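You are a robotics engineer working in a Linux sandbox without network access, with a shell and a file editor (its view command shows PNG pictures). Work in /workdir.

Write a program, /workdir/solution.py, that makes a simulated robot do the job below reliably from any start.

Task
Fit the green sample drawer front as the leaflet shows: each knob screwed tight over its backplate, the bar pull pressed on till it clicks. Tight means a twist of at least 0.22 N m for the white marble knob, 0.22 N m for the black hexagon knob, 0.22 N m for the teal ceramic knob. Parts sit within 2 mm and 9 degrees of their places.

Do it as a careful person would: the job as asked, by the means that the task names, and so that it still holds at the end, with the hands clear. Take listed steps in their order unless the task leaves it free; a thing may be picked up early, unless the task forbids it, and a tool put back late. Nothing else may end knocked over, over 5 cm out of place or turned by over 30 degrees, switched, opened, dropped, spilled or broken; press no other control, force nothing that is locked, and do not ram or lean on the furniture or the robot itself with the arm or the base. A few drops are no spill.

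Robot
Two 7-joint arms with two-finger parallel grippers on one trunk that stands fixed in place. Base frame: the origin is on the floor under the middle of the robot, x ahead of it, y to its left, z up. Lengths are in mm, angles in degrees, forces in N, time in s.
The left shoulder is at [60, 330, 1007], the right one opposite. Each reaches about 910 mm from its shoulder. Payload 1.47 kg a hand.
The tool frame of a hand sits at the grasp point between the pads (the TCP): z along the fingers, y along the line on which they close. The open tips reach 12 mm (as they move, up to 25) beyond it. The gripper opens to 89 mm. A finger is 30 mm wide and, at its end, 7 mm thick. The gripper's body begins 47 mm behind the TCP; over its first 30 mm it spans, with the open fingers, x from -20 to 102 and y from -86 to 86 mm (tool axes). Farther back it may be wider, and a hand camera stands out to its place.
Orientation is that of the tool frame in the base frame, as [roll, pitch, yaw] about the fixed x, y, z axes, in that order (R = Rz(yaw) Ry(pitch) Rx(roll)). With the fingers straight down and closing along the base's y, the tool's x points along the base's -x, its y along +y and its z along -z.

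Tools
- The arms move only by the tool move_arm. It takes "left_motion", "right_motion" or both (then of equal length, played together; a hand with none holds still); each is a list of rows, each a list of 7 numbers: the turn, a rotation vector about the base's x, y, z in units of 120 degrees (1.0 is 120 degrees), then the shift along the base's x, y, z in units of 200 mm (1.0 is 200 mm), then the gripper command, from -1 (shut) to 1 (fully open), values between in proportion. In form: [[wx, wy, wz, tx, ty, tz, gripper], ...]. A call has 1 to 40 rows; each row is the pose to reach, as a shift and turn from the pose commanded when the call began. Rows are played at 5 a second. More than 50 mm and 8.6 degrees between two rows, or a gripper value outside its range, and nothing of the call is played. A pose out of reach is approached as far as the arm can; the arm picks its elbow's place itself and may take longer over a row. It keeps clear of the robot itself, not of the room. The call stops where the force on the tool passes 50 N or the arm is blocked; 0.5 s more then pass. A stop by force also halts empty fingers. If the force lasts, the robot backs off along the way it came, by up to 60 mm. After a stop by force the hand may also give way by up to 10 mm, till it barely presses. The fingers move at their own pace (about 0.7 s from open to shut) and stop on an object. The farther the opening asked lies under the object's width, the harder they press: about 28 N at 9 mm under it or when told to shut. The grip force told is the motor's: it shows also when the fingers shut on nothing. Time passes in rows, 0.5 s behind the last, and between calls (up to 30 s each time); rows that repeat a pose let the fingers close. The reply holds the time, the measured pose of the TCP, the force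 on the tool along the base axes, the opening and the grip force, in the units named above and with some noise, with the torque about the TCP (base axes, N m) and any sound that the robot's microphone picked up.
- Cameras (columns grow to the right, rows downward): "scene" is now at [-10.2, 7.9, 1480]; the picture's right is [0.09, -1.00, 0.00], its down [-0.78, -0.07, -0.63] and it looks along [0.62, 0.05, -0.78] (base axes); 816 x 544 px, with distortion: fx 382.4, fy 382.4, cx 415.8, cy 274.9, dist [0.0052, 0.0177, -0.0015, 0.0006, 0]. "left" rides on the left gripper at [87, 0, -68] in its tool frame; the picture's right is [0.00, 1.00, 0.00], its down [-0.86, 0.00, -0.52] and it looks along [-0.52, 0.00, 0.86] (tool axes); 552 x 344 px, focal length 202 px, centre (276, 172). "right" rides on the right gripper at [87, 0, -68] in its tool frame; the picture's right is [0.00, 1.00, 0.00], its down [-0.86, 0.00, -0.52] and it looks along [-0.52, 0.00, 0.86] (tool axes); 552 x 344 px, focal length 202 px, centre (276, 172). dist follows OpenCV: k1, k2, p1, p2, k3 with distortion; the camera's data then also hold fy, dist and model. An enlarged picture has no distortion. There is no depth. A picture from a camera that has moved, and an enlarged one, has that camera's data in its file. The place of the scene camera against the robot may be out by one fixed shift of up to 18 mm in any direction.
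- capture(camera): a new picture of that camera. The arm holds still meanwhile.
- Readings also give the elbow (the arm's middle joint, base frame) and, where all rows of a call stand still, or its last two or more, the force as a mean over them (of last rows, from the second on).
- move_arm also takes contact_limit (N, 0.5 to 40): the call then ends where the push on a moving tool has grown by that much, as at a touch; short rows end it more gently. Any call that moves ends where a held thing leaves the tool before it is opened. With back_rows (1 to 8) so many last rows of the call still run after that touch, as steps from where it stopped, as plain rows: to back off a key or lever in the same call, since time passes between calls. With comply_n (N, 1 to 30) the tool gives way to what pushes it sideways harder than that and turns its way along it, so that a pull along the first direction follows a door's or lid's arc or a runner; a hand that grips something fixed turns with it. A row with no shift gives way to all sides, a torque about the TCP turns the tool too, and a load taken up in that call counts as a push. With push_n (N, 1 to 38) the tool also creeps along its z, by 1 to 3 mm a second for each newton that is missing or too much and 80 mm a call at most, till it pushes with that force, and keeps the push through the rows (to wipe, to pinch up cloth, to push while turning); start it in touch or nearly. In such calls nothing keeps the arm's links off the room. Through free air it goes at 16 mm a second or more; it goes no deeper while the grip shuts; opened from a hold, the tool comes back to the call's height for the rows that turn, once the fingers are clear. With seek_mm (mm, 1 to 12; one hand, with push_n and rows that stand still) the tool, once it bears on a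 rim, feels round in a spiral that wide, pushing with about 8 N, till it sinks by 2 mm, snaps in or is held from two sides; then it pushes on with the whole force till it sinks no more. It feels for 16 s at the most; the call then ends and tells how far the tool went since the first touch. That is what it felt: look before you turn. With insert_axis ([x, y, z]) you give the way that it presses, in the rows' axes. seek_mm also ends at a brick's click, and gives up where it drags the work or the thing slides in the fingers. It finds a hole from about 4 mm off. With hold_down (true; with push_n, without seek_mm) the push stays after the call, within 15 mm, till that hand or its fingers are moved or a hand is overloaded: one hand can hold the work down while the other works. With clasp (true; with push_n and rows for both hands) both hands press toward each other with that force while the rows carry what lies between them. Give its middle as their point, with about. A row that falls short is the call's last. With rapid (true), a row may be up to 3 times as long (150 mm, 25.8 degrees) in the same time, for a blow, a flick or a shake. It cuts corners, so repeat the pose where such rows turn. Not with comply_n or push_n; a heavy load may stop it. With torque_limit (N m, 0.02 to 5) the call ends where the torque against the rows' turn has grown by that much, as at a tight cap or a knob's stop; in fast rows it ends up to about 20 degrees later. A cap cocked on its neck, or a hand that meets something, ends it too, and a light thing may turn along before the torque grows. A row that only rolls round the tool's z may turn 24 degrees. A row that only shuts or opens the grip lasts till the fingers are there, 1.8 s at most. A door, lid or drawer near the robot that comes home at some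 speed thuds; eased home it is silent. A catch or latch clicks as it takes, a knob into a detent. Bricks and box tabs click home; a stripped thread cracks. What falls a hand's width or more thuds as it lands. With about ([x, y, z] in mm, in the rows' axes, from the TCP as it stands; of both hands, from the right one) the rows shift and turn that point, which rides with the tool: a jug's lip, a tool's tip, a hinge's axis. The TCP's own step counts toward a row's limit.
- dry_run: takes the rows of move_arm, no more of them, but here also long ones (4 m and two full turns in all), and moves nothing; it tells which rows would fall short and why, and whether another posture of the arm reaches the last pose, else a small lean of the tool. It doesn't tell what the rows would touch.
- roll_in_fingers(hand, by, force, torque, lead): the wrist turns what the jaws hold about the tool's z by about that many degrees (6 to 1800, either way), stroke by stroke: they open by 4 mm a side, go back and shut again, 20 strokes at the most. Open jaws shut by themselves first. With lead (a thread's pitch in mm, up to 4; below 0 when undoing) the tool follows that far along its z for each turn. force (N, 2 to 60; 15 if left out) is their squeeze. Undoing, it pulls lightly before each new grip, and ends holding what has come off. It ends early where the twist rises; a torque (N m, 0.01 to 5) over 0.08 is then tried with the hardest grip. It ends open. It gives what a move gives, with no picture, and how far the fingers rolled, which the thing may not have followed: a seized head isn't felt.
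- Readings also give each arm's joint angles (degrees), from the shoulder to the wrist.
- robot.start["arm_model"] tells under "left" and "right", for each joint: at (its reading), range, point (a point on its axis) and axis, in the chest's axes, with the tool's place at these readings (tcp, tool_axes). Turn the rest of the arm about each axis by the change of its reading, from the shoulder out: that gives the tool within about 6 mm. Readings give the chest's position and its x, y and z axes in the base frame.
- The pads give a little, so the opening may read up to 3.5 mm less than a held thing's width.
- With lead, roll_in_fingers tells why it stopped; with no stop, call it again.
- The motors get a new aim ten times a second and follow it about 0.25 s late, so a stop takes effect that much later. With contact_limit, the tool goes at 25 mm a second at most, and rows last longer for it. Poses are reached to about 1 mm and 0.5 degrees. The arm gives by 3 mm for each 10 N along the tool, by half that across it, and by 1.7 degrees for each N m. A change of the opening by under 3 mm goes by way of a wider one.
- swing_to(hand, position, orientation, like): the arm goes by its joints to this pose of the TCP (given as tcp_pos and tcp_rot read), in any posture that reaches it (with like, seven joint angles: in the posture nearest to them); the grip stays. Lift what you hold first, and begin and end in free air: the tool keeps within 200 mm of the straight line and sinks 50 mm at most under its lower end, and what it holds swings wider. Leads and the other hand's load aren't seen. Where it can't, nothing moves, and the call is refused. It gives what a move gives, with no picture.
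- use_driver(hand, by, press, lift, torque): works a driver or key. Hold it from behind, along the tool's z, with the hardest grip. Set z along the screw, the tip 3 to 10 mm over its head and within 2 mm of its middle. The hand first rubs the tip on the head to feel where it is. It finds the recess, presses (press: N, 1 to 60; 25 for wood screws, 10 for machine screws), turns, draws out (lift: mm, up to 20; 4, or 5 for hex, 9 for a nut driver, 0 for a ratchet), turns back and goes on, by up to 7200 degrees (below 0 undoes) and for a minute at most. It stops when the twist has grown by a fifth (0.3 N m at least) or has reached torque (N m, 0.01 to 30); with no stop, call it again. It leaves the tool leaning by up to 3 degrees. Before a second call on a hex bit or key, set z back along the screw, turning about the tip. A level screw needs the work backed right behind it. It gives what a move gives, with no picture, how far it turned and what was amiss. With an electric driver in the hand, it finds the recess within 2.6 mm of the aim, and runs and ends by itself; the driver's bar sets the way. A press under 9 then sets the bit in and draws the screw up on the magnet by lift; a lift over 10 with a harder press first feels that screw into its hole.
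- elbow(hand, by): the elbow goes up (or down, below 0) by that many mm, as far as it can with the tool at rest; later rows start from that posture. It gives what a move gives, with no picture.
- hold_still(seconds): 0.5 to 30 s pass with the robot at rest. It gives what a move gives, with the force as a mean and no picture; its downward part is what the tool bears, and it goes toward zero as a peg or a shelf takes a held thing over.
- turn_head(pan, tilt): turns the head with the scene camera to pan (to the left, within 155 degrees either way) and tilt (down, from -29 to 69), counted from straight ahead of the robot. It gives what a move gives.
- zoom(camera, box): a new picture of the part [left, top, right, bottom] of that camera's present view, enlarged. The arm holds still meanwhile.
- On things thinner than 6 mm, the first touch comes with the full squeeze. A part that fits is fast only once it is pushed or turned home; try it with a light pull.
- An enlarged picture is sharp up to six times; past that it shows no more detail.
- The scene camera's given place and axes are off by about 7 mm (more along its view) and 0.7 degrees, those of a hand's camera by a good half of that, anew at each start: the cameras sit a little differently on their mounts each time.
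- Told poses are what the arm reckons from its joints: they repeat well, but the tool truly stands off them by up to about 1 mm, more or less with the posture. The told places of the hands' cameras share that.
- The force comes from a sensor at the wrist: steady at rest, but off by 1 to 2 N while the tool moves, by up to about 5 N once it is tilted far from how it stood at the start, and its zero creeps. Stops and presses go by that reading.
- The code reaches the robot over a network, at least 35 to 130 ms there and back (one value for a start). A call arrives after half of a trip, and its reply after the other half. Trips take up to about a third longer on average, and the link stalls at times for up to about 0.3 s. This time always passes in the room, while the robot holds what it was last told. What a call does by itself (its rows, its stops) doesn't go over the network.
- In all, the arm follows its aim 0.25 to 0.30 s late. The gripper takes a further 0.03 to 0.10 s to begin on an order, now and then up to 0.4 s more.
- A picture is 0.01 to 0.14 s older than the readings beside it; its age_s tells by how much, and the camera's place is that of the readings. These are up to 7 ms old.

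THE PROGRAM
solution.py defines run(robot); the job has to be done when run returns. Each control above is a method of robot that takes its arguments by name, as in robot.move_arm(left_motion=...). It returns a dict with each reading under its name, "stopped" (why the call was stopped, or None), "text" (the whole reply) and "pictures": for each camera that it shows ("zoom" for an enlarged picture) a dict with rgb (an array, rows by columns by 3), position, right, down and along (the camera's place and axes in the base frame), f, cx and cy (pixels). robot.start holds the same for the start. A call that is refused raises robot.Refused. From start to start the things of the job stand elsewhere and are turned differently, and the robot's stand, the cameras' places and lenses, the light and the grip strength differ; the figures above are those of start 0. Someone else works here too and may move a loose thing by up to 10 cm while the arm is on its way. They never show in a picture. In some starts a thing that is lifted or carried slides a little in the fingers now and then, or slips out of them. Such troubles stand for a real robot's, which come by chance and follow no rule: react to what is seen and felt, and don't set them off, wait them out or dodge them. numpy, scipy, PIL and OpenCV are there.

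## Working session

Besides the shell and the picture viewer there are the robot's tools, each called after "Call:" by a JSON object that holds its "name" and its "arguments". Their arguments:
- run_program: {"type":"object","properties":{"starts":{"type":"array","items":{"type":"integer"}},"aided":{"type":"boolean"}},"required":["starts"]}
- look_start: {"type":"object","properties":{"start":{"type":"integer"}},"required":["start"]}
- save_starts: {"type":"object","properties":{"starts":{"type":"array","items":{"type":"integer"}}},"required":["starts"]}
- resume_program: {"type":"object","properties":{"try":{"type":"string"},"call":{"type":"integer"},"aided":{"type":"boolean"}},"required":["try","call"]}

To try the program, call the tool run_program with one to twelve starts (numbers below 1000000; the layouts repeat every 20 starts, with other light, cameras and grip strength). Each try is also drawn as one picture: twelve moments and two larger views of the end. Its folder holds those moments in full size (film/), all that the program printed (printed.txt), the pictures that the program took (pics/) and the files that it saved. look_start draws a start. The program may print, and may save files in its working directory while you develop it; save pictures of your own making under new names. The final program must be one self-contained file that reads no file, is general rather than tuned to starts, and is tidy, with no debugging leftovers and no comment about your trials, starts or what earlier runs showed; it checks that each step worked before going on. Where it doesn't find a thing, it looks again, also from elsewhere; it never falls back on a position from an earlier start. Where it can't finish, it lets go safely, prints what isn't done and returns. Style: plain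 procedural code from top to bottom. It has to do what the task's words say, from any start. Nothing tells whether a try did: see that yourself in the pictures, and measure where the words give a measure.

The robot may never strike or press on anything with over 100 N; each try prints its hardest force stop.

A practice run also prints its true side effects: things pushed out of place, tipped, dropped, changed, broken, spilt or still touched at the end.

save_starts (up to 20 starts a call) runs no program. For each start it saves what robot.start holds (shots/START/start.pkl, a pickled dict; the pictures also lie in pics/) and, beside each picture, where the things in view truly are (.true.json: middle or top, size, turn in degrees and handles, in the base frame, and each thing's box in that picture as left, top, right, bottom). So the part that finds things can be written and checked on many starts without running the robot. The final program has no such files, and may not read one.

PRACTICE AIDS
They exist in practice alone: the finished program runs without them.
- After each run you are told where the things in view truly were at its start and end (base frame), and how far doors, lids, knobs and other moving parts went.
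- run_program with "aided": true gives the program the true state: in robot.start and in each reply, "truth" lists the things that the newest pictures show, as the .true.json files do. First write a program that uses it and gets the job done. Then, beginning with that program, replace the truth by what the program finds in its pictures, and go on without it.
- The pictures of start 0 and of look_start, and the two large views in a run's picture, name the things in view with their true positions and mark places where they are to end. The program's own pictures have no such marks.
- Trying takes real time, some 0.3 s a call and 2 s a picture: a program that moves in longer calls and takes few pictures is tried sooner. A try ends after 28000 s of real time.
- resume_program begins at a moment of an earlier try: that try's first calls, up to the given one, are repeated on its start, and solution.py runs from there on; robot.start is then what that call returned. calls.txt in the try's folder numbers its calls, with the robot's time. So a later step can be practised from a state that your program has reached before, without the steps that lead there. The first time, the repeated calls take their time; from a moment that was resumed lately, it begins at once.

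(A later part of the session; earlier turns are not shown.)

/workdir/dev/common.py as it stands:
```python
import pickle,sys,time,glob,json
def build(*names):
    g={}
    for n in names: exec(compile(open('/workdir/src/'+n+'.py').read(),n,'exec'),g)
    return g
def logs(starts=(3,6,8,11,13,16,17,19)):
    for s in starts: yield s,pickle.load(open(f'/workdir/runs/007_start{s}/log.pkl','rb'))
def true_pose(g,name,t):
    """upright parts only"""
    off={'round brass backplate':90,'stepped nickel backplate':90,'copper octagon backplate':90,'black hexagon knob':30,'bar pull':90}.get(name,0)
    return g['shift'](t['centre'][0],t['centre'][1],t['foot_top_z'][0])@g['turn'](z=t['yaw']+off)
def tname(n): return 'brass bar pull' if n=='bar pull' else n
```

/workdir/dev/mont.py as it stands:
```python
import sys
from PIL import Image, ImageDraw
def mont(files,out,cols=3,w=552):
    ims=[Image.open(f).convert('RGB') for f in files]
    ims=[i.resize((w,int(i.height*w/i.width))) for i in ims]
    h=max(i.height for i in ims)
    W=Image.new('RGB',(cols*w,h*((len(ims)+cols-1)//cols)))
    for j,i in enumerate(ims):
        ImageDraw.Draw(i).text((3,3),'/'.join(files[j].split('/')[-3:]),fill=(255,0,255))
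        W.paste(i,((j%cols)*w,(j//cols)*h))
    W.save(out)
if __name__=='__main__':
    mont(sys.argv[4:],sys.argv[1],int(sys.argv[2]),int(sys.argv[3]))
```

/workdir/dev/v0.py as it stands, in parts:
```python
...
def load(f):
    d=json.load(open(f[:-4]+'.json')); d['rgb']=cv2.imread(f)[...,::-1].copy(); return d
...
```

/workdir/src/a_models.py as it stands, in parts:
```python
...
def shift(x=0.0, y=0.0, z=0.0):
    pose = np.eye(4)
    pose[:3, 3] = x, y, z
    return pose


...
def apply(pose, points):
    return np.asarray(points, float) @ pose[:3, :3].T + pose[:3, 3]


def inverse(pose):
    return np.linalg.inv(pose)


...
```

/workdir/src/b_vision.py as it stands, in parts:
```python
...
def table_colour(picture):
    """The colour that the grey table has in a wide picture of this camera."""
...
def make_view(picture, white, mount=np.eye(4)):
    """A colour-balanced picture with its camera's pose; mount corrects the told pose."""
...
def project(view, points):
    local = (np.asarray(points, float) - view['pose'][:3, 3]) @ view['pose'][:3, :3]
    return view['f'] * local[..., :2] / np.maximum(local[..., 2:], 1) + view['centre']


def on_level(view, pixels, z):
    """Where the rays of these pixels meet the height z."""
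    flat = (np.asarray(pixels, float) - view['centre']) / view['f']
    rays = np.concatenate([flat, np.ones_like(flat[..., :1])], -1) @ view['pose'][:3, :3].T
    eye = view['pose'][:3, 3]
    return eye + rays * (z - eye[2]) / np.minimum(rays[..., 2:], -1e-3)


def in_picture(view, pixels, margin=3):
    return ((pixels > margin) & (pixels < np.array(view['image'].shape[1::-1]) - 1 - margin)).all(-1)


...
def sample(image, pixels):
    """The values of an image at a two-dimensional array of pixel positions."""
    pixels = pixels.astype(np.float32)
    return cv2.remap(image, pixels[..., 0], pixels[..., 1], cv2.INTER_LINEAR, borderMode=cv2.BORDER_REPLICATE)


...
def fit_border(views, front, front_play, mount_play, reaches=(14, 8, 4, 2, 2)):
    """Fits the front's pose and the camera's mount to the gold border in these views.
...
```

```bash
cd /workdir; cut -c1-260 runs/010_start1/printed.txt | head -60; ls runs/010_start1 runs/010_start1/pics | tr '\n' ' '
```

```text
[  44  0.6] calibrate_hand left [614.8  -1.4 763.5] yaw -0.05 mount [ 4.  -0.6  2.8]
[  83  0.5] calibrate_hand right [614.8  -0.3 763.2] yaw -0.03 mount [-0.1  0.3 -3.8]
[  89 15.3] survey 0.87 leaflet [815.4 -99.7] 1 round [651. 250. 763.] t2 | stepp [653. 404. 754.] t1 | coppe [659. 324. 754.] t3 | white [ 632. -368.  739.] t1 | black [ 568. -462.  739.] t0 | teal  [ 662. -298.  739.] t1 | bar p [ 496. -272.  739.] t1
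[ 110  0.2] look_at round  left 0.97 [659.8 251.9 753.9] err [-0.2 -1.1 -1.1] tilt 0.1/0 yaw 0.6
[ 110  0.4] approach left seats=True lean 0 w 52 cost 0.4 place [648.3 113.5 786.7] yaw -45 tilt 0
[ 118  0.0] take True open 52.0
[ 122  0.0] look_in_hand True 0.98 [  0.2  -0.7 -22.8] err [ 0.  -0.8 -0.7] tilt 0.4/0 yaw 0.6
[ 128  0.1] insert True foot 0.2 open 52.0
[ 132  0.1] in_seat True 0.96 off [-0.1  0.7 -0.7] tilt 0.1 yaw -0.6; err [ 0.2 -0.7 -1.2] tilt 0.1/0 yaw 0.4
Fitted: round brass backplate
[ 137  0.6] look_at steppe left 0.91 [653.4 401.9 753.8] err [-0.6 -1.  -1.2] tilt 0.2/0 yaw -0.3
[ 137  0.6] approach left seats=True lean 0 w 40 cost 0.2 place [648.2  -1.5 788.2] yaw -0 tilt 0
[ 144  0.0] take True open 40.0
   ! move_arm stopped in row 10 (left hand): the held thing left the tool; the commanded pose is now the measured one None {}
[ 148  0.0] travel FAILED left at [651.7 256.8 810.4] for [647.5  -1.6 810.9] open 0.0
[ 148  0.0] insert False foot 22.5 open 0.0
[ 156 10.0] survey 0.87 leaflet [815.5 -99.6] 1 stepp [656. 329. 754.] t3 | white [ 632. -368.  739.] t1 | black [ 568. -462.  739.] t0 | teal  [ 662. -298.  739.] t1 | bar p [ 496. -272.  739.] t1
[ 171  0.6] look_at steppe left 0.92 [651.1 326.1 756.6] err [-1.8 -0.9 -3.4] tilt 1.5/0 yaw 0.1
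[ 171  0.6] approach left seats=True lean 0 w 40 cost 0.2 place [648.2  -1.5 788.2] yaw -0 tilt 0
[ 179  0.0] take True open 40.5
   ! move_arm stopped in row 13 (left hand): the held thing left the tool; the commanded pose is now the measured one None {}
[ 183  0.0] travel FAILED left at [650.5 129.4 812. ] for [648.3  -1.3 812.3] open 0.0
[ 183  0.0] insert False foot 22.7 open 0.0
[ 192  9.2] survey 0.88 leaflet [815.3 -99.6] 1 stepp [626. 204. 754.] t3 | coppe [660. 321. 754.] t3 | white [ 632. -368.  739.] t1 | black [ 568. -462.  739.] t0 | teal  [ 662. -298.  739.] t1 | bar p [ 496. -272.  739.] t1
[ 206  0.8] look_at steppe left 0.90 [634.6 206.8 740.9] err [-1.4 -0.5 -3.6] tilt 5.3/6 yaw -0.0
[ 206  2.0] approach NONE
[ 214  4.2] survey 0.88 leaflet [815.5 -99.6] 1 stepp [626. 204. 754.] t3 | coppe [660. 321. 754.] t3 | white [ 632. -368.  739.] t1 | black [ 568. -462.  739.] t0 | teal  [ 662. -298.  739.] t1 | bar p [ 496. -272.  739.] t1
[ 224  0.8] look_at steppe left 0.90 [634.4 206.5 740.8] err [-1.5 -0.7 -3.7] tilt 5.3/6 yaw -0.1
[ 224  2.0] approach NONE
[ 231  4.4] survey 0.88 leaflet [815.3 -99.5] 0 stepp [625. 204. 754.] t3 | coppe [660. 321. 754.] t3 | white [ 632. -368.  739.] t1 | black [ 568. -462.  739.] t1 | teal  [ 662. -298.  739.] t0 | bar p [ 496. -272.  739.] t1
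[ 240  0.8] look_at steppe left 0.91 [634.3 206.8 740.9] err [-1.6 -0.4 -3.7] tilt 5.5/6 yaw -0.1
[ 240  2.0] approach NONE
[ 247  4.2] survey 0.88 leaflet [815.4 -99.6] 1 stepp [625. 204. 754.] t3 | coppe [660. 322. 754.] t2 | white [ 632. -368.  739.] t1 | black [ 568. -462.  739.] t0 | teal  [ 662. -298.  739.] t1 | bar p [ 496. -272.  739.] t1
[ 255  0.8] look_at steppe left 0.91 [634.4 206.8 741. ] err [-1.6 -0.4 -3.5] tilt 5.4/6 yaw -0.1
[ 255  2.0] approach NONE
[ 263  4.4] survey 0.87 leaflet [815.5 -99.7] 1 stepp [625. 204. 754.] t3 | coppe [660. 321. 754.] t3 | white [ 632. -368.  739.] t1 | black [ 568. -462.  739.] t1 | teal  [ 662. -298.  739.] t0 | bar p [ 496. -272.  739.] t1
[ 273  0.8] look_at steppe left 0.91 [634.4 207.  740.9] err [-1.5 -0.2 -3.6] tilt 5.6/6 yaw -0.1
[ 273  2.0] approach NONE
[ 280  4.2] survey 0.88 leaflet [815.5 -99.6] 1 stepp [625. 204. 754.] t3 | coppe [660. 321. 754.] t3 | white [ 632. -368.  739.] t1 | black [ 568. -462.  739.] t0 | teal  [ 662. -298.  739.] t1 | bar p [ 496. -272.  739.] t1
[ 290  0.8] look_at steppe left 0.91 [634.4 207.  741. ] err [-1.5 -0.2 -3.5] tilt 5.6/6 yaw -0.0
[ 290  1.9] approach NONE
[ 299  4.3] survey 0.87 leaflet [815.5 -99.6] 1 stepp [625. 204. 754.] t3 | coppe [660. 321. 754.] t3 | white [ 632. -368.  739.] t1 | black [ 568. -462.  739.] t1 | teal  [ 662. -298.  739.] t1 | bar p [ 496. -272.  739.] t1
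[ 309  0.7] look_at steppe left 0.91 [634.3 206.8 741. ] err [-1.7 -0.4 -3.6] tilt 5.4/6 yaw -0.1
[ 309  1.8] approach NONE
[ 316  3.8] survey 0.87 leaflet [815.3 -99.5] 0 stepp [625. 204. 754.] t3 | coppe [661. 322. 754.] t1 | white [ 632. -368.  739.] t1 | black [ 568. -462.  739.] t0 | teal  [ 662. -298.  739.] t0 | bar p [ 496. -272.  739.] t1
[ 325  0.7] look_at steppe left 0.91 [634.3 206.8 740.9] err [-1.7 -0.4 -3.6] tilt 5.4/6 yaw -0.1
[ 325  1.8] approach NONE
[ 332  4.1] survey 0.87 leaflet [815.5 -99.6] 1 stepp [626. 204. 754.] t3 | coppe [660. 321. 754.] t3 | white [ 632. -368.  739.] t1 | black [ 568. -462.  739.] t0 | teal  [ 662. -298.  739.] t0 | bar p [ 496. -272.  739.] t1
[ 341  0.7] look_at steppe left 0.91 [634.6 206.9 740.9] err [-1.3 -0.4 -3.6] tilt 5.4/6 yaw -0.1
[ 341  1.9] approach NONE
[ 348  4.3] survey 0.87 leaflet [815.5 -99.6] 1 stepp [626. 204. 754.] t3 | coppe [660. 321. 754.] t3 | white [ 632. -368.  739.] t1 | black [ 568. -462.  739.] t0 | teal  [ 662. -298.  739.] t0 | bar p [ 496. -272.  739.] t1
[ 356  0.7] look_at steppe left 0.90 [634.2 206.7 740.9] err [-1.7 -0.6 -3.6] tilt 5.5/6 yaw -0.0
[ 356  1.9] approach NONE
[ 364  3.9] survey 0.87 leaflet [815.5 -99.6] 1 stepp [625. 204. 754.] t3 | coppe [660. 321. 754.] t3 | white [ 632. -368.  739.] t1 | black [ 568. -462.  739.] t0 | teal  [ 662. -298.  739.] t0 | bar p [ 496. -272.  739.] t1
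[ 372  0.7] look_at steppe left 0.91 [634.6 206.7 741. ] err [-1.4 -0.5 -3.5] tilt 5.4/6 yaw -0.1
[ 372  1.8] approach NONE
[ 379  4.2] survey 0.87 leaflet [815.4 -99.6] 1 stepp [626. 205. 754.] t3 | coppe [660. 321. 754.] t3 | white [ 632. -368.  739.] t1 | black [ 568. -462.  739.] t0 | teal  [ 662. -298.  739.] t1 | bar p [ 496. -272.  739.] t1
[ 387  0.7] look_at steppe left 0.91 [634.4 206.8 741. ] err [-1.5 -0.4 -3.5] tilt 5.3/6 yaw -0.1
[ 387  1.9] approach NONE
Stopped: the stepped nickel backplate would not go into its place
runs/010_start1: calls.txt film film.png pics printed.txt solution.py  runs/010_start1/pics: 000_left.json 000_left.png 000_right.json 000_right.png 000_scene.json 000_scene.png 005_scene.json 005_scene.png 006_zoom.json 006_zoom.png 007_zoom.json 007_zoom.png 008_zoom.json 008_zoom.png 009_zoom.json 009_zoom.png 012_left.json 012_left.png 016_left.json 016_left.png 019_left.json 019_left.png 023_left.json 023_left.png 026_left.json 026_left.png 030_left.json 030_left.png 047_right.json 047_right.png 050_right.json 050_right.png 054_right.json 054_right.png 058_right.json 058_right.png 061_right.json 061_right.png 065_right.json 065_right.png 079_zoom.json 079_zoom.png 080_zoom.json 080_zoom.png 081_zoom.json 081_zoom.png 086_zoom.json 086_zoom.png 098_zoom.json 098_zoom.png 106_zoom.json 106_zoom.png 110_zoom.json 110_zoom.png 126_zoom.json 126_zoom.png 127_zoom.json 127_zoom.png 128_zoom.json 128_zoom.png 133_zoom.json 133_zoom.png 149_zoom.json 149_zoom.png 150_zoom.json 150_zoom.png 151_zoom.json 151_zoom.png 156_zoom.json 156_zoom.png 161_zoom.json 161_zoom.png 162_zoom.json 162_zoom.png 163_zoom.json 163_zoom.png 166_zoom.json 166_zoom.png 171_zoom.json 171_zoom.png 172_zoom.json 172_zoom.png 173_zoom.json 173_zoom.png 177_zoom.json 177_zoom.png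 181_zoom.json 181_zoom.png 182_zoom.json 182_zoom.png 183_zoom.json 183_zoom.png 187_zoom.json 187_zoom.png 191_zoom.json 191_zoom.png 192_zoom.json 192_zoom.png 193_zoom.json 193_zoom.png 197_zoom.json 197_zoom.png 201_zoom.json 201_zoom.png 202_zoom.json 202_zoom.png 203_zoom.json 203_zoom.png 207_zoom.json 207_zoom.png 211_zoom.json 211_zoom.png 212_zoom.json 212_zoom.png 213_zoom.json 213_zoom.png 217_zoom.json 217_zoom.png 221_zoom.json 221_zoom.png 222_zoom.json 222_zoom.png 223_zoom.json 223_zoom.png 227_zoom.json 227_zoom.png 231_zoom.json 231_zoom.png 232_zoom.json 232_zoom.png 233_zoom.json 233_zoom.png 236_zoom.json 236_zoom.png 241_zoom.json 241_zoom.png 242_zoom.json 242_zoom.png 243_zoom.json 243_zoom.png 246_zoom.json 246_zoom.png 251_zoom.json 251_zoom.png 252_zoom.json 252_zoom.png 253_zoom.json 253_zoom.png 256_zoom.json 256_zoom.png 260_zoom.json 260_zoom.png 261_zoom.json 261_zoom.png 262_zoom.json 262_zoom.png 266_zoom.json 266_zoom.png 
```

```bash
cd /workdir; cd runs/010_start1; python3 ../../dev/mont.py /tmp/a.png 2 700 pics/110_zoom.png pics/133_zoom.png pics/156_zoom.png pics/150_zoom.png; sed -n '108,149p' calls.txt | cut -c1-200
```

```text
108 167.5 s move_arm
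109 170.4 s move_arm
110 171.2 s move_arm
111 171.3 s zoom
112 172.0 s dry_run
113 173.6 s move_arm
114 174.6 s move_arm
115 175.5 s move_arm
116 176.9 s move_arm
117 178.9 s move_arm
118 179.9 s move_arm
119 183.1 s move_arm
120 184.8 s move_arm
121 186.2 s move_arm
122 187.3 s move_arm
123 190.7 s move_arm
124 191.5 s move_arm
125 191.6 s zoom
126 191.7 s zoom
127 191.8 s zoom
128 202.6 s move_arm
129 205.7 s move_arm
130 206.5 s move_arm
131 206.6 s zoom
132 210.0 s move_arm
133 213.0 s move_arm
134 213.8 s move_arm
135 213.9 s zoom
136 214.0 s zoom
137 214.1 s zoom
138 222.2 s move_arm
139 223.8 s move_arm
140 223.9 s zoom
141 227.3 s move_arm
142 230.2 s move_arm
143 231.0 s move_arm
144 231.1 s zoom
145 231.2 s zoom
146 231.3 s zoom
147 238.9 s move_arm
148 239.7 s move_arm
149 239.8 s zoom
```

View /tmp/a.png

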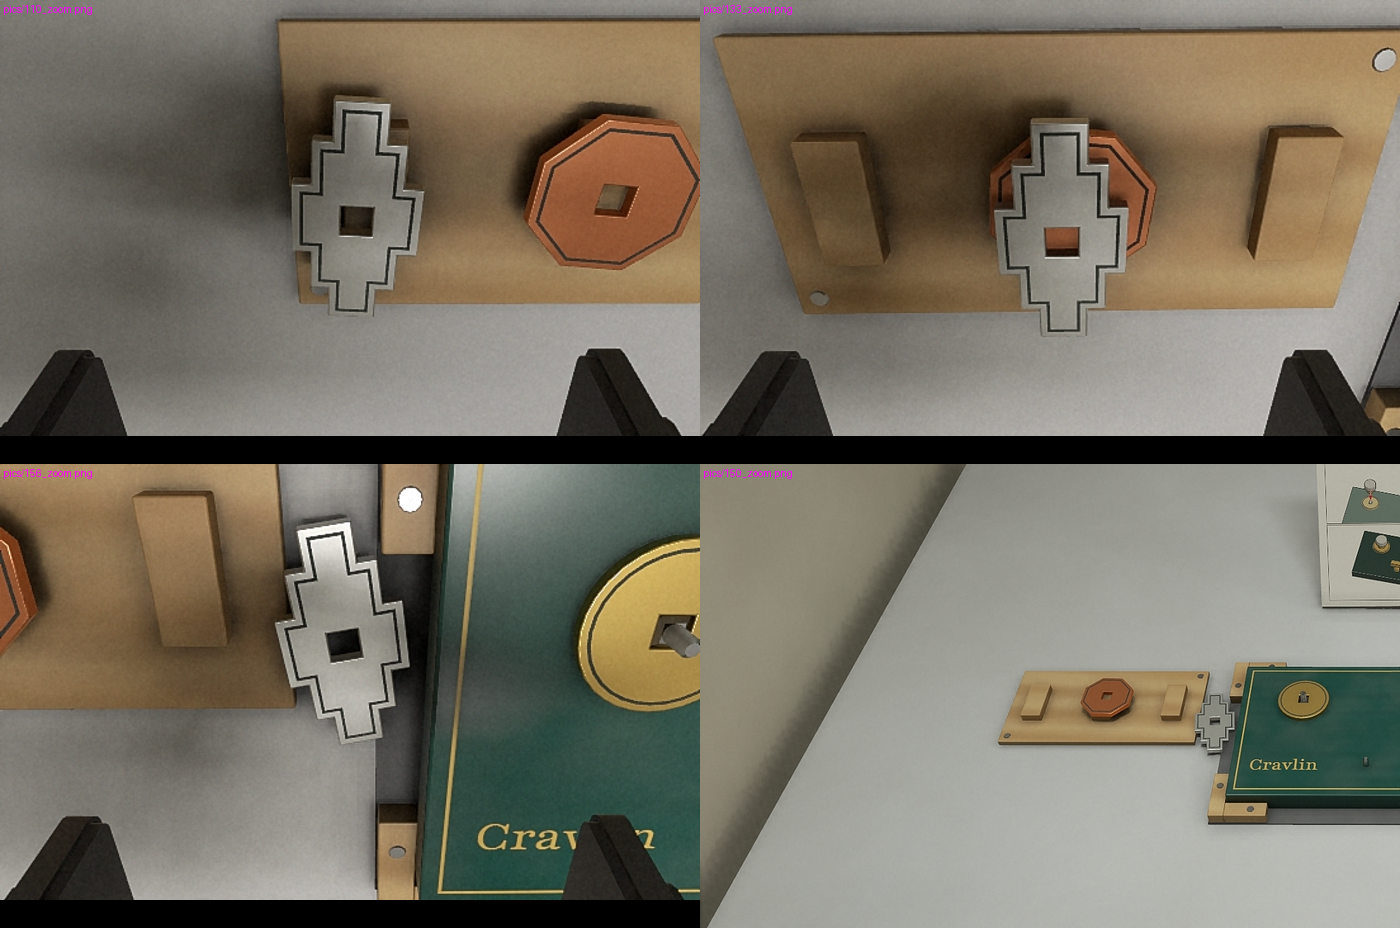

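```bash
cd /workdir/dev; cat > t8.py <<'EOF'
from common import *
import v0
G=build('a_models','b_vision'); globals().update(G)
np.set_printoptions(precision=1,suppress=True,linewidth=160)
R='/workdir/runs/010_start1/pics/'
pics=[v0.load(R+'%03d_left.png'%k) for k in (12,16,19,23,26,30)]
w=table_colour(pics[0]); f,m=fit_border([make_view(p,w) for p in pics],shift(615,-1,763.5),(20,20,1e-3,3),(5,5,5,.7,.7,.7))
V={k:make_view(v0.load(R+'%03d_zoom.png'%k),w,m) for k in (86,110,133,156)}
V.update({k:make_view(p,w,m) for k,p in zip((12,16,19,23,26,30),pics)})
pickle.dump((f,V),open('/tmp/V.pkl','wb'))
def rect(v,z,s=3):
    X,Y=np.meshgrid(np.arange(115,-115,-1/s),np.arange(450,110,-1/s),indexing='ij')
    px=project(v,apply(f,np.dstack([X,Y,X*0+z]))); return sample(v['image'],px)*in_picture(v,px)[...,None]
def tri(obs):
    A=[];b=[]
    for k,uv in obs:
        e=V[k]['pose'][:3,3]; d=on_level(V[k],uv,700)-e; d/=np.linalg.norm(d); M=np.eye(3)-np.outer(d,d); A.append(M); b.append(M@e)
    return apply(inverse(f),np.linalg.lstsq(np.vstack(A),np.hstack(b),rcond=None)[0])
s=552/700
print('rack near-right',tri([(156,np.array([296,708-464])*s),(133,np.array([1334-700,306])*s)]))
print('rack near-left',tri([(110,np.array([300,302])*s),(133,np.array([805-700,313])*s)]))
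print('rack far-left',tri([(110,np.array([278,22])*s),(133,np.array([714-700,39])*s)]))
print('post near-left',tri([(156,np.array([163,646-464])*s),(133,np.array([1258-700,260])*s)]))
print('post near-right',tri([(156,np.array([228,646-464])*s),(133,np.array([1317-700,260])*s)]))
print('post far-right',tri([(156,np.array([215,497-464])*s),(133,np.array([1343-700,136])*s)]))
ims=[]
for z in (-12,-10,-8,-6):
    a=rect(V[19],z).mean(2); b=rect(V[26],z).mean(2); ims.append(np.dstack([a,b,b])[:,700:])
I=(np.hstack(ims)*220).clip(0,255).astype(np.uint8); cv2.imwrite('/tmp/a.png',I[...,::-1])
EOF
python3 t8.py
```

```text
rack near-right [ -4.6 225.1 -18.9]
rack near-left [ -4.8 424.9 -19.3]
rack far-left [ 94.4 424.8 -19. ]
post near-left [ 24.3 262.2  -7.7]
post near-right [ 24.2 242.5  -7.6]
post far-right [ 65.9 241.8 -13.1]
```

View /tmp/a.png

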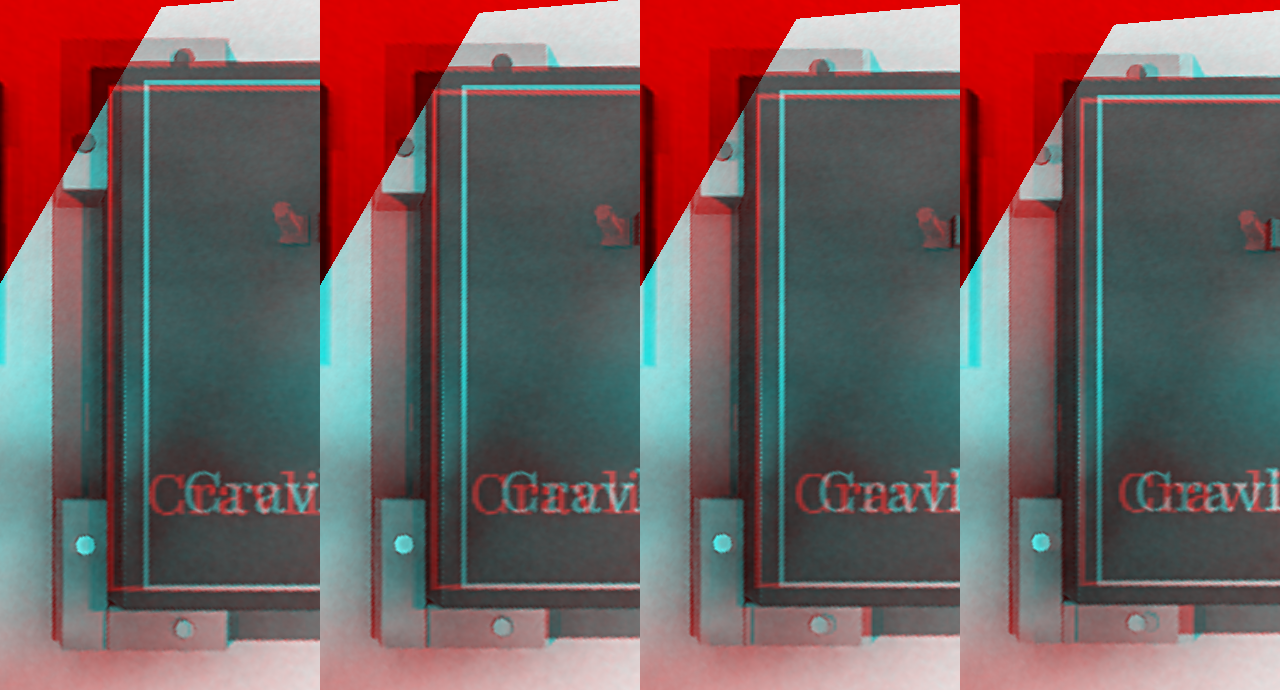

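```bash
cd /workdir && wc -l src/*.py dev/*.py && cat src/a_models.py && cat dev/mk.sh dev/trace.py
```

```text
   151 src/a_models.py
   354 src/b_vision.py
   418 src/c_robot.py
   335 src/d_job.py
    25 dev/cal1.py
    12 dev/common.py
     5 dev/dump.py
    21 dev/e1.py
    22 dev/e2.py
    23 dev/e3.py
    65 dev/e4.py
    49 dev/e5.py
    92 dev/fitdims.py
    29 dev/kin.py
    43 dev/lib0.py
    24 dev/m1.py
    13 dev/mont.py
    23 dev/t1.py
    10 dev/t2.py
    27 dev/t3.py
    20 dev/t4.py
    21 dev/t5.py
    20 dev/t6.py
    17 dev/t7.py
    29 dev/t8.py
    58 dev/trace.py
    23 dev/v0.py
  1929 total
"""Fits the green sample drawer front: three backplates, three knobs and the bar pull.

Lengths are in mm and angles in degrees. A pose is a 4 x 4 matrix. The drawer front's own frame
lies in the middle of its face, x away from the robot; a part's lies in the middle of its foot.
"""
import functools
import itertools

import cv2
import numpy as np
from scipy import ndimage
from scipy.optimize import least_squares
from scipy.spatial import ConvexHull
from scipy.spatial.transform import Rotation


# ---------------------------------------------------------------- geometry

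def shift(x=0.0, y=0.0, z=0.0):
    pose = np.eye(4)
    pose[:3, 3] = x, y, z
    return pose


def turn(x=0.0, y=0.0, z=0.0):
    """The pose turned by this rotation vector."""
    pose = np.eye(4)
    pose[:3, :3] = cv2.Rodrigues(np.radians([x, y, z]))[0]
    return pose


def apply(pose, points):
    return np.asarray(points, float) @ pose[:3, :3].T + pose[:3, 3]


def inverse(pose):
    return np.linalg.inv(pose)


def wrap(angle, period=360.0):
    return (angle + period / 2) % period - period / 2


def yaw_of(pose):
    return np.degrees(np.arctan2(-pose[0, 1], pose[1, 1]))


def tilt_of(pose):
    return np.degrees(np.arccos(np.clip(pose[2, 2], -1, 1)))


def lathe(profile, sides=32, phase=0.0, y=0.0):
    """The corners of a solid of revolution with this (radius, height) profile."""
    angles = np.radians(phase + np.arange(sides) * 360 / sides)
    return np.array([(r * np.cos(a), y + r * np.sin(a), z) for r, z in profile for a in angles])


def block(xs, ys, zs):
    return np.array(list(itertools.product(xs, ys, zs)), float)


def bevelled(x, y, low, high, bevel):
    return np.vstack([block((dx - x, x - dx), (dy - y, y - dy), (low + dz, high - dz))
                      for dx, dy, dz in bevel * (1 - np.eye(3))])


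def stepped_line(inset):
    """The line that follows the edge of the nickel plate."""
    corner = np.array([(38, 8), (26, 8), (26, 14), (12, 14), (12, 20)]) - inset
    half = np.vstack([corner, corner[::-1] * (-1, 1)])
    return np.c_[np.vstack([half, -half]), np.full(20, 5.0)]


# ---------------------------------------------------------------- the things of the job

FRONT = np.array([85.0, 180.0])         # half sizes of the drawer front
BORDER = np.array([77.6, 172.6])        # half sizes of the gold line on it
FRONT_HEIGHT = 24.0                     # of its face over the table
JIG_WIDTH, JIG_HEIGHT = 16.0, 20.0
RACK_BASE, RACK_HEIGHT = 9.0, 15.0      # the rack, and the posts on it that bear the backplates
TALLEST_PART = 33.0
STUD_X, STUD_Y, STUD_HEIGHT = 33.4, 115.0, 16.0
PIN_X, PIN_Y, PIN_HEIGHT = -47.6, 48.0, 11.0
OCTAGON = 1 / np.cos(np.pi / 8)
THREAD_LEAD, THREAD_LENGTH = 1.0, 6.0
THREAD_EXTRA_TURN = 20.0                # a knob is tight this far past whole turns
TIGHTENING_TORQUE = 0.32                # N m; the job asks for 0.22 at least
LEAFLET_HALF_WIDTH, LEAFLET_HEIGHT, LEAFLET_DEPTH, LEAFLET_LEAN = 210.0, 265.0, 193.0, 27.0
LEAFLET_PICTURES = np.array([(23.0, -101.0, 45.3), (25.0, 101.0, 49.3)])    # the dark ones, from its foot


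def make_grips(point, directions, width, depth, spare=False):
    """Ways to hold a part. Each has a frame at the point between the pads, whose y is the line of
    closing, and tells how far the tips reach past that point. A spare one is not for fitting."""
    return [dict(frame=shift(*point) @ turn(z=direction - 90), width=width, depth=depth, spare=spare)
            for direction in directions]


def make_part(kind, solids, seat, period, grips, rests, lines=()):
    """solids: (material, corners of a convex piece); seat: its place on the drawer front;
    period: of its symmetry (0 if round); rests: the tilts at which it can lie; lines: its inlay."""
    corners = np.vstack([c for _, c in solids])
    return dict(kind=kind, solids=solids, seat=shift(*seat), period=period, grips=grips, rests=rests,
                lines=lines, corners=corners, height=corners[:, 2].max(),
                radius=np.hypot(corners[:, 0], corners[:, 1]).max(),
                faces=[np.unique(ConvexHull(c).equations.round(5), axis=0) for _, c in solids])


def make_plate(solids, y, period, holds, inlay):
    grips = [grip for directions, width in holds for grip in make_grips((0, 0, 2.5), directions, width, 1.8)]
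    hole = lathe([(7.5, 5)], 4, 45)
    return make_part('plate', solids, (STUD_X, y, 0), period, grips, (0, 180), [hole, inlay(2.4), inlay(3.4)])


def make_knob(material, head, y, period, width):
    grips = make_grips((0, 0, 22), range(0, 360, period or 15), width, 9)
    if period:
        grips += make_grips((0, 0, 22), range(period // 2, 360, period), 36, 9, spare=True)
    grips += [dict(frame=shift(z=16) @ turn(x=side), width=33, depth=9, spare=True) for side in (-90, 90)]
    solids = [(material, head), ('brass', lathe([(11, 0), (11, 14)]))]
    return make_part('knob', solids, (STUD_X, y, 5), period, grips, (0, 70, 90, 180))


def make_bar():
    solids = [('brass', bevelled(7, 65, 22, 33, 0.85))]
    grips = make_grips((0, 0, 27.5), (0, 180), 14, 6.5)
    for y in (-PIN_Y, PIN_Y):
        solids += [('brass', lathe(leg, 16, 0, y)) for leg in ([(8, 0), (8, 12), (5.5, 16)], [(5.5, 16), (5.5, 22)])]
        grips += make_grips((0, y, 7), (90, 270), 16, 5, spare=True)
    return make_part('bar', solids, (PIN_X, 0, 0), 180, grips, (0, 93, 180))


# In the order of the leaflet's steps.
PARTS = {
    'round brass backplate': make_plate(
        [('brass', lathe([(25.6, 0), (26, 0.4), (26, 4.6), (25.6, 5)], 48))], STUD_Y, 90,
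        [(range(0, 360, 15), 52)], lambda inset: lathe([(26 - inset, 5)], 48)),
    'stepped nickel backplate': make_plate(
        [('nickel', bevelled(x, y, 0, 5, 0.4)) for x, y in ((38, 8), (26, 14), (12, 20))], 0, 180,
        [((90, 270), 40), ((0, 180), 76)], stepped_line),
    'copper octagon backplate': make_plate(
        [('copper', lathe([(25 * OCTAGON, 0.2), (25 * OCTAGON, 4.8)], 8, 22.5))], -STUD_Y, 90,
        [(range(0, 360, 45), 50)], lambda inset: lathe([((25 - inset) * OCTAGON, 5)], 8, 22.5)),
    'white marble knob': make_knob(
        'white', lathe([(15.6, 14), (17, 15.4), (17, 29.5), (16.5, 30.5), (15.5, 31)]), STUD_Y, 0, 34),
    'black hexagon knob': make_knob(
        'black', lathe([(17, 14), (18.5, 15.1), (18.5, 29.1), (14.2, 32)], 6), 0, 60, 32),
    'teal ceramic knob': make_knob(
        'teal', lathe([(12, 14), (15.8, 14.8), (17.25, 16.4), (17.25, 26.4), (16.1, 28), (9, 33)]), -STUD_Y, 0, 34.5),
    'bar pull': make_bar(),
}
#!/bin/bash
# mk.sh [extra dev files]: assembles solution.py
cd /workdir; cat src/a_models.py src/b_vision.py src/c_robot.py src/d_job.py "$@" > solution.py; python3 -c "import ast;ast.parse(open('solution.py').read())"; wc -l solution.py


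# ======== development tracing (not part of the final program)
import time as _time
np.set_printoptions(precision=1, suppress=True, linewidth=200)
_T = {}
_OFF = {'round brass backplate': 90, 'stepped nickel backplate': 90, 'copper octagon backplate': 90, 'black hexagon knob': 30, 'bar pull': 90}
_N = [0]
def _true(name, pose):
    t = _T.get('brass bar pull' if name == 'bar pull' else name)
    if t is None or pose is None: return ''
    p = PARTS[name]
    return 'err %s tilt %.1f/%s yaw %.1f' % (middle(p, pose) - [*t['centre'][:2], sum(t['foot_top_z']) / 2], tilt_of(pose), t['tilt'], wrap(yaw_of(pose) - t['yaw'] - _OFF.get(name, 0), p['period']) if p['period'] else 0)
def _wrap(fn, show):
    f = globals()[fn]
    def g(*a, **k):
        t0 = _time.process_time(); r = f(*a, **k)
        s = show(r, *a, **k)
        if s is not None: print('[%4.0f %4.1f] %s %s' % (_J['job']['readings']['time'], _time.process_time() - t0, fn, s), flush=True)
        return r
    globals()[fn] = g
_J = {}
_call = call
def call(job, control, **a):
    _J['job'] = job
    r = _call(job, control, **a)
    if r.get('truth') and control in ('zoom', 'capture'):
        for t in r['truth']: _T[t['name']] = t
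    if control == 'roll_in_fingers': print('   roll', r.get('fingers rolled'), r['stopped'], r[a['hand'] + '_tcp_pos'], r[a['hand'] + '_tcp_rot'], r[a['hand'] + '_moment'], r.get('heard'))
    elif r.get('heard') or (r['stopped'] and 'contact_limit' not in a) or 'push_n' in a: print('   !', control, r['stopped'], r.get('heard'), {k: v for k, v in a.items() if 'motion' not in k})
    return r
_SC = []
_refine = refine
def refine(*a, **k):
    r = _refine(*a, **k); _SC.append(round(float(r[0]), 2)); return r
def _sc():
    s = max(_SC, default=0); _SC.clear(); return s
def _pl(p):
    if p is None: return 'NONE'
    return '%s seats=%s lean %d w %s cost %.1f place %s yaw %.0f tilt %.0f' % (p['hand'], p['seats'], p['lean'], p['width'], p['cost'], p['place'][:3, 3], yaw_of(p['place']), tilt_of(p['place']))
_wrap('calibrate_hand', lambda r, j, h: '%s %s yaw %.2f mount %s' % (h, j['front'][h][:3, 3], yaw_of(j['front'][h]), j['cameras'][h]['mount'][:3, 3]))
_wrap('survey', lambda r, j: str(_sc()) + ' leaflet %s ' % (None if j['leaflet'] is None else '%s %.0f' % (j['leaflet'][:2, 3], yaw_of(j['leaflet']))) + ' | '.join('%s %s t%.0f' % (n[:5], p[:3, 3].round(), tilt_of(p)) for n, p in j['poses'].items() if n not in j['fitted']))
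_wrap('sweep', lambda r, j, n: '%s %s' % (n, j['poses'].get(n, np.zeros((4, 4)))[:3, 3]))
_wrap('look_at', lambda r, j, h, n: '%s %s %.2f %s %s' % (n[:6], r, _sc(), j['poses'][n][:3, 3], _true(n, j['poses'][n])))
_wrap('approach', lambda r, j, n: _pl(r))
_wrap('take', lambda r, j, n, p: '%s open %s' % (r, j['readings'][p['hand'] + '_opening']))
def _held(j, h):
    n, H = j['held'][h]; return '%s %s' % (H[:3, 3], _true(n, hand_pose(j, h) @ H))
_wrap('look_in_hand', lambda r, j, h: '%s %.2f %s' % (r, _sc(), _held(j, h)))
_wrap('put_down', lambda r, j, n, p: '%s %s' % (r, j['poses'][n][:3, 3]))
_wrap('insert', lambda r, j, n, p: '%s foot %.1f open %s' % (r, foot_height(j, p['hand']), j['readings'][p['hand'] + '_opening']))
_wrap('in_seat', lambda r, j, h, n: '%s %.2f off %s tilt %.1f yaw %.1f; %s' % (r, _sc(), *offsets(PARTS[n], j['poses'][n], seat_of(j, h, n)), _true(n, j['poses'][n])))
_wrap('press_home', lambda r, j, n, p: str(r))
_wrap('travel', lambda r, j, h, t: None if r else 'FAILED %s at %s for %s open %s' % (h, hand_pose(j, h)[:3, 3], t[:3, 3], j['readings'][h + '_opening']))
_wrap('can_follow', lambda r, j, h, s: None if r else 'refused %s %s yaw %.0f tilt %.0f -> %s yaw %.0f tilt %.0f' % (h, s[1][:3, 3], yaw_of(s[1]), tilt_of(s[1]), s[-1][:3, 3], yaw_of(s[-1]), tilt_of(s[-1])))
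_run = run
def run(robot):
    _run(robot); print(' ' * 3000 + '\nEND', _J['job']['fitted'].__len__(), _J['job']['readings']['time'])
```

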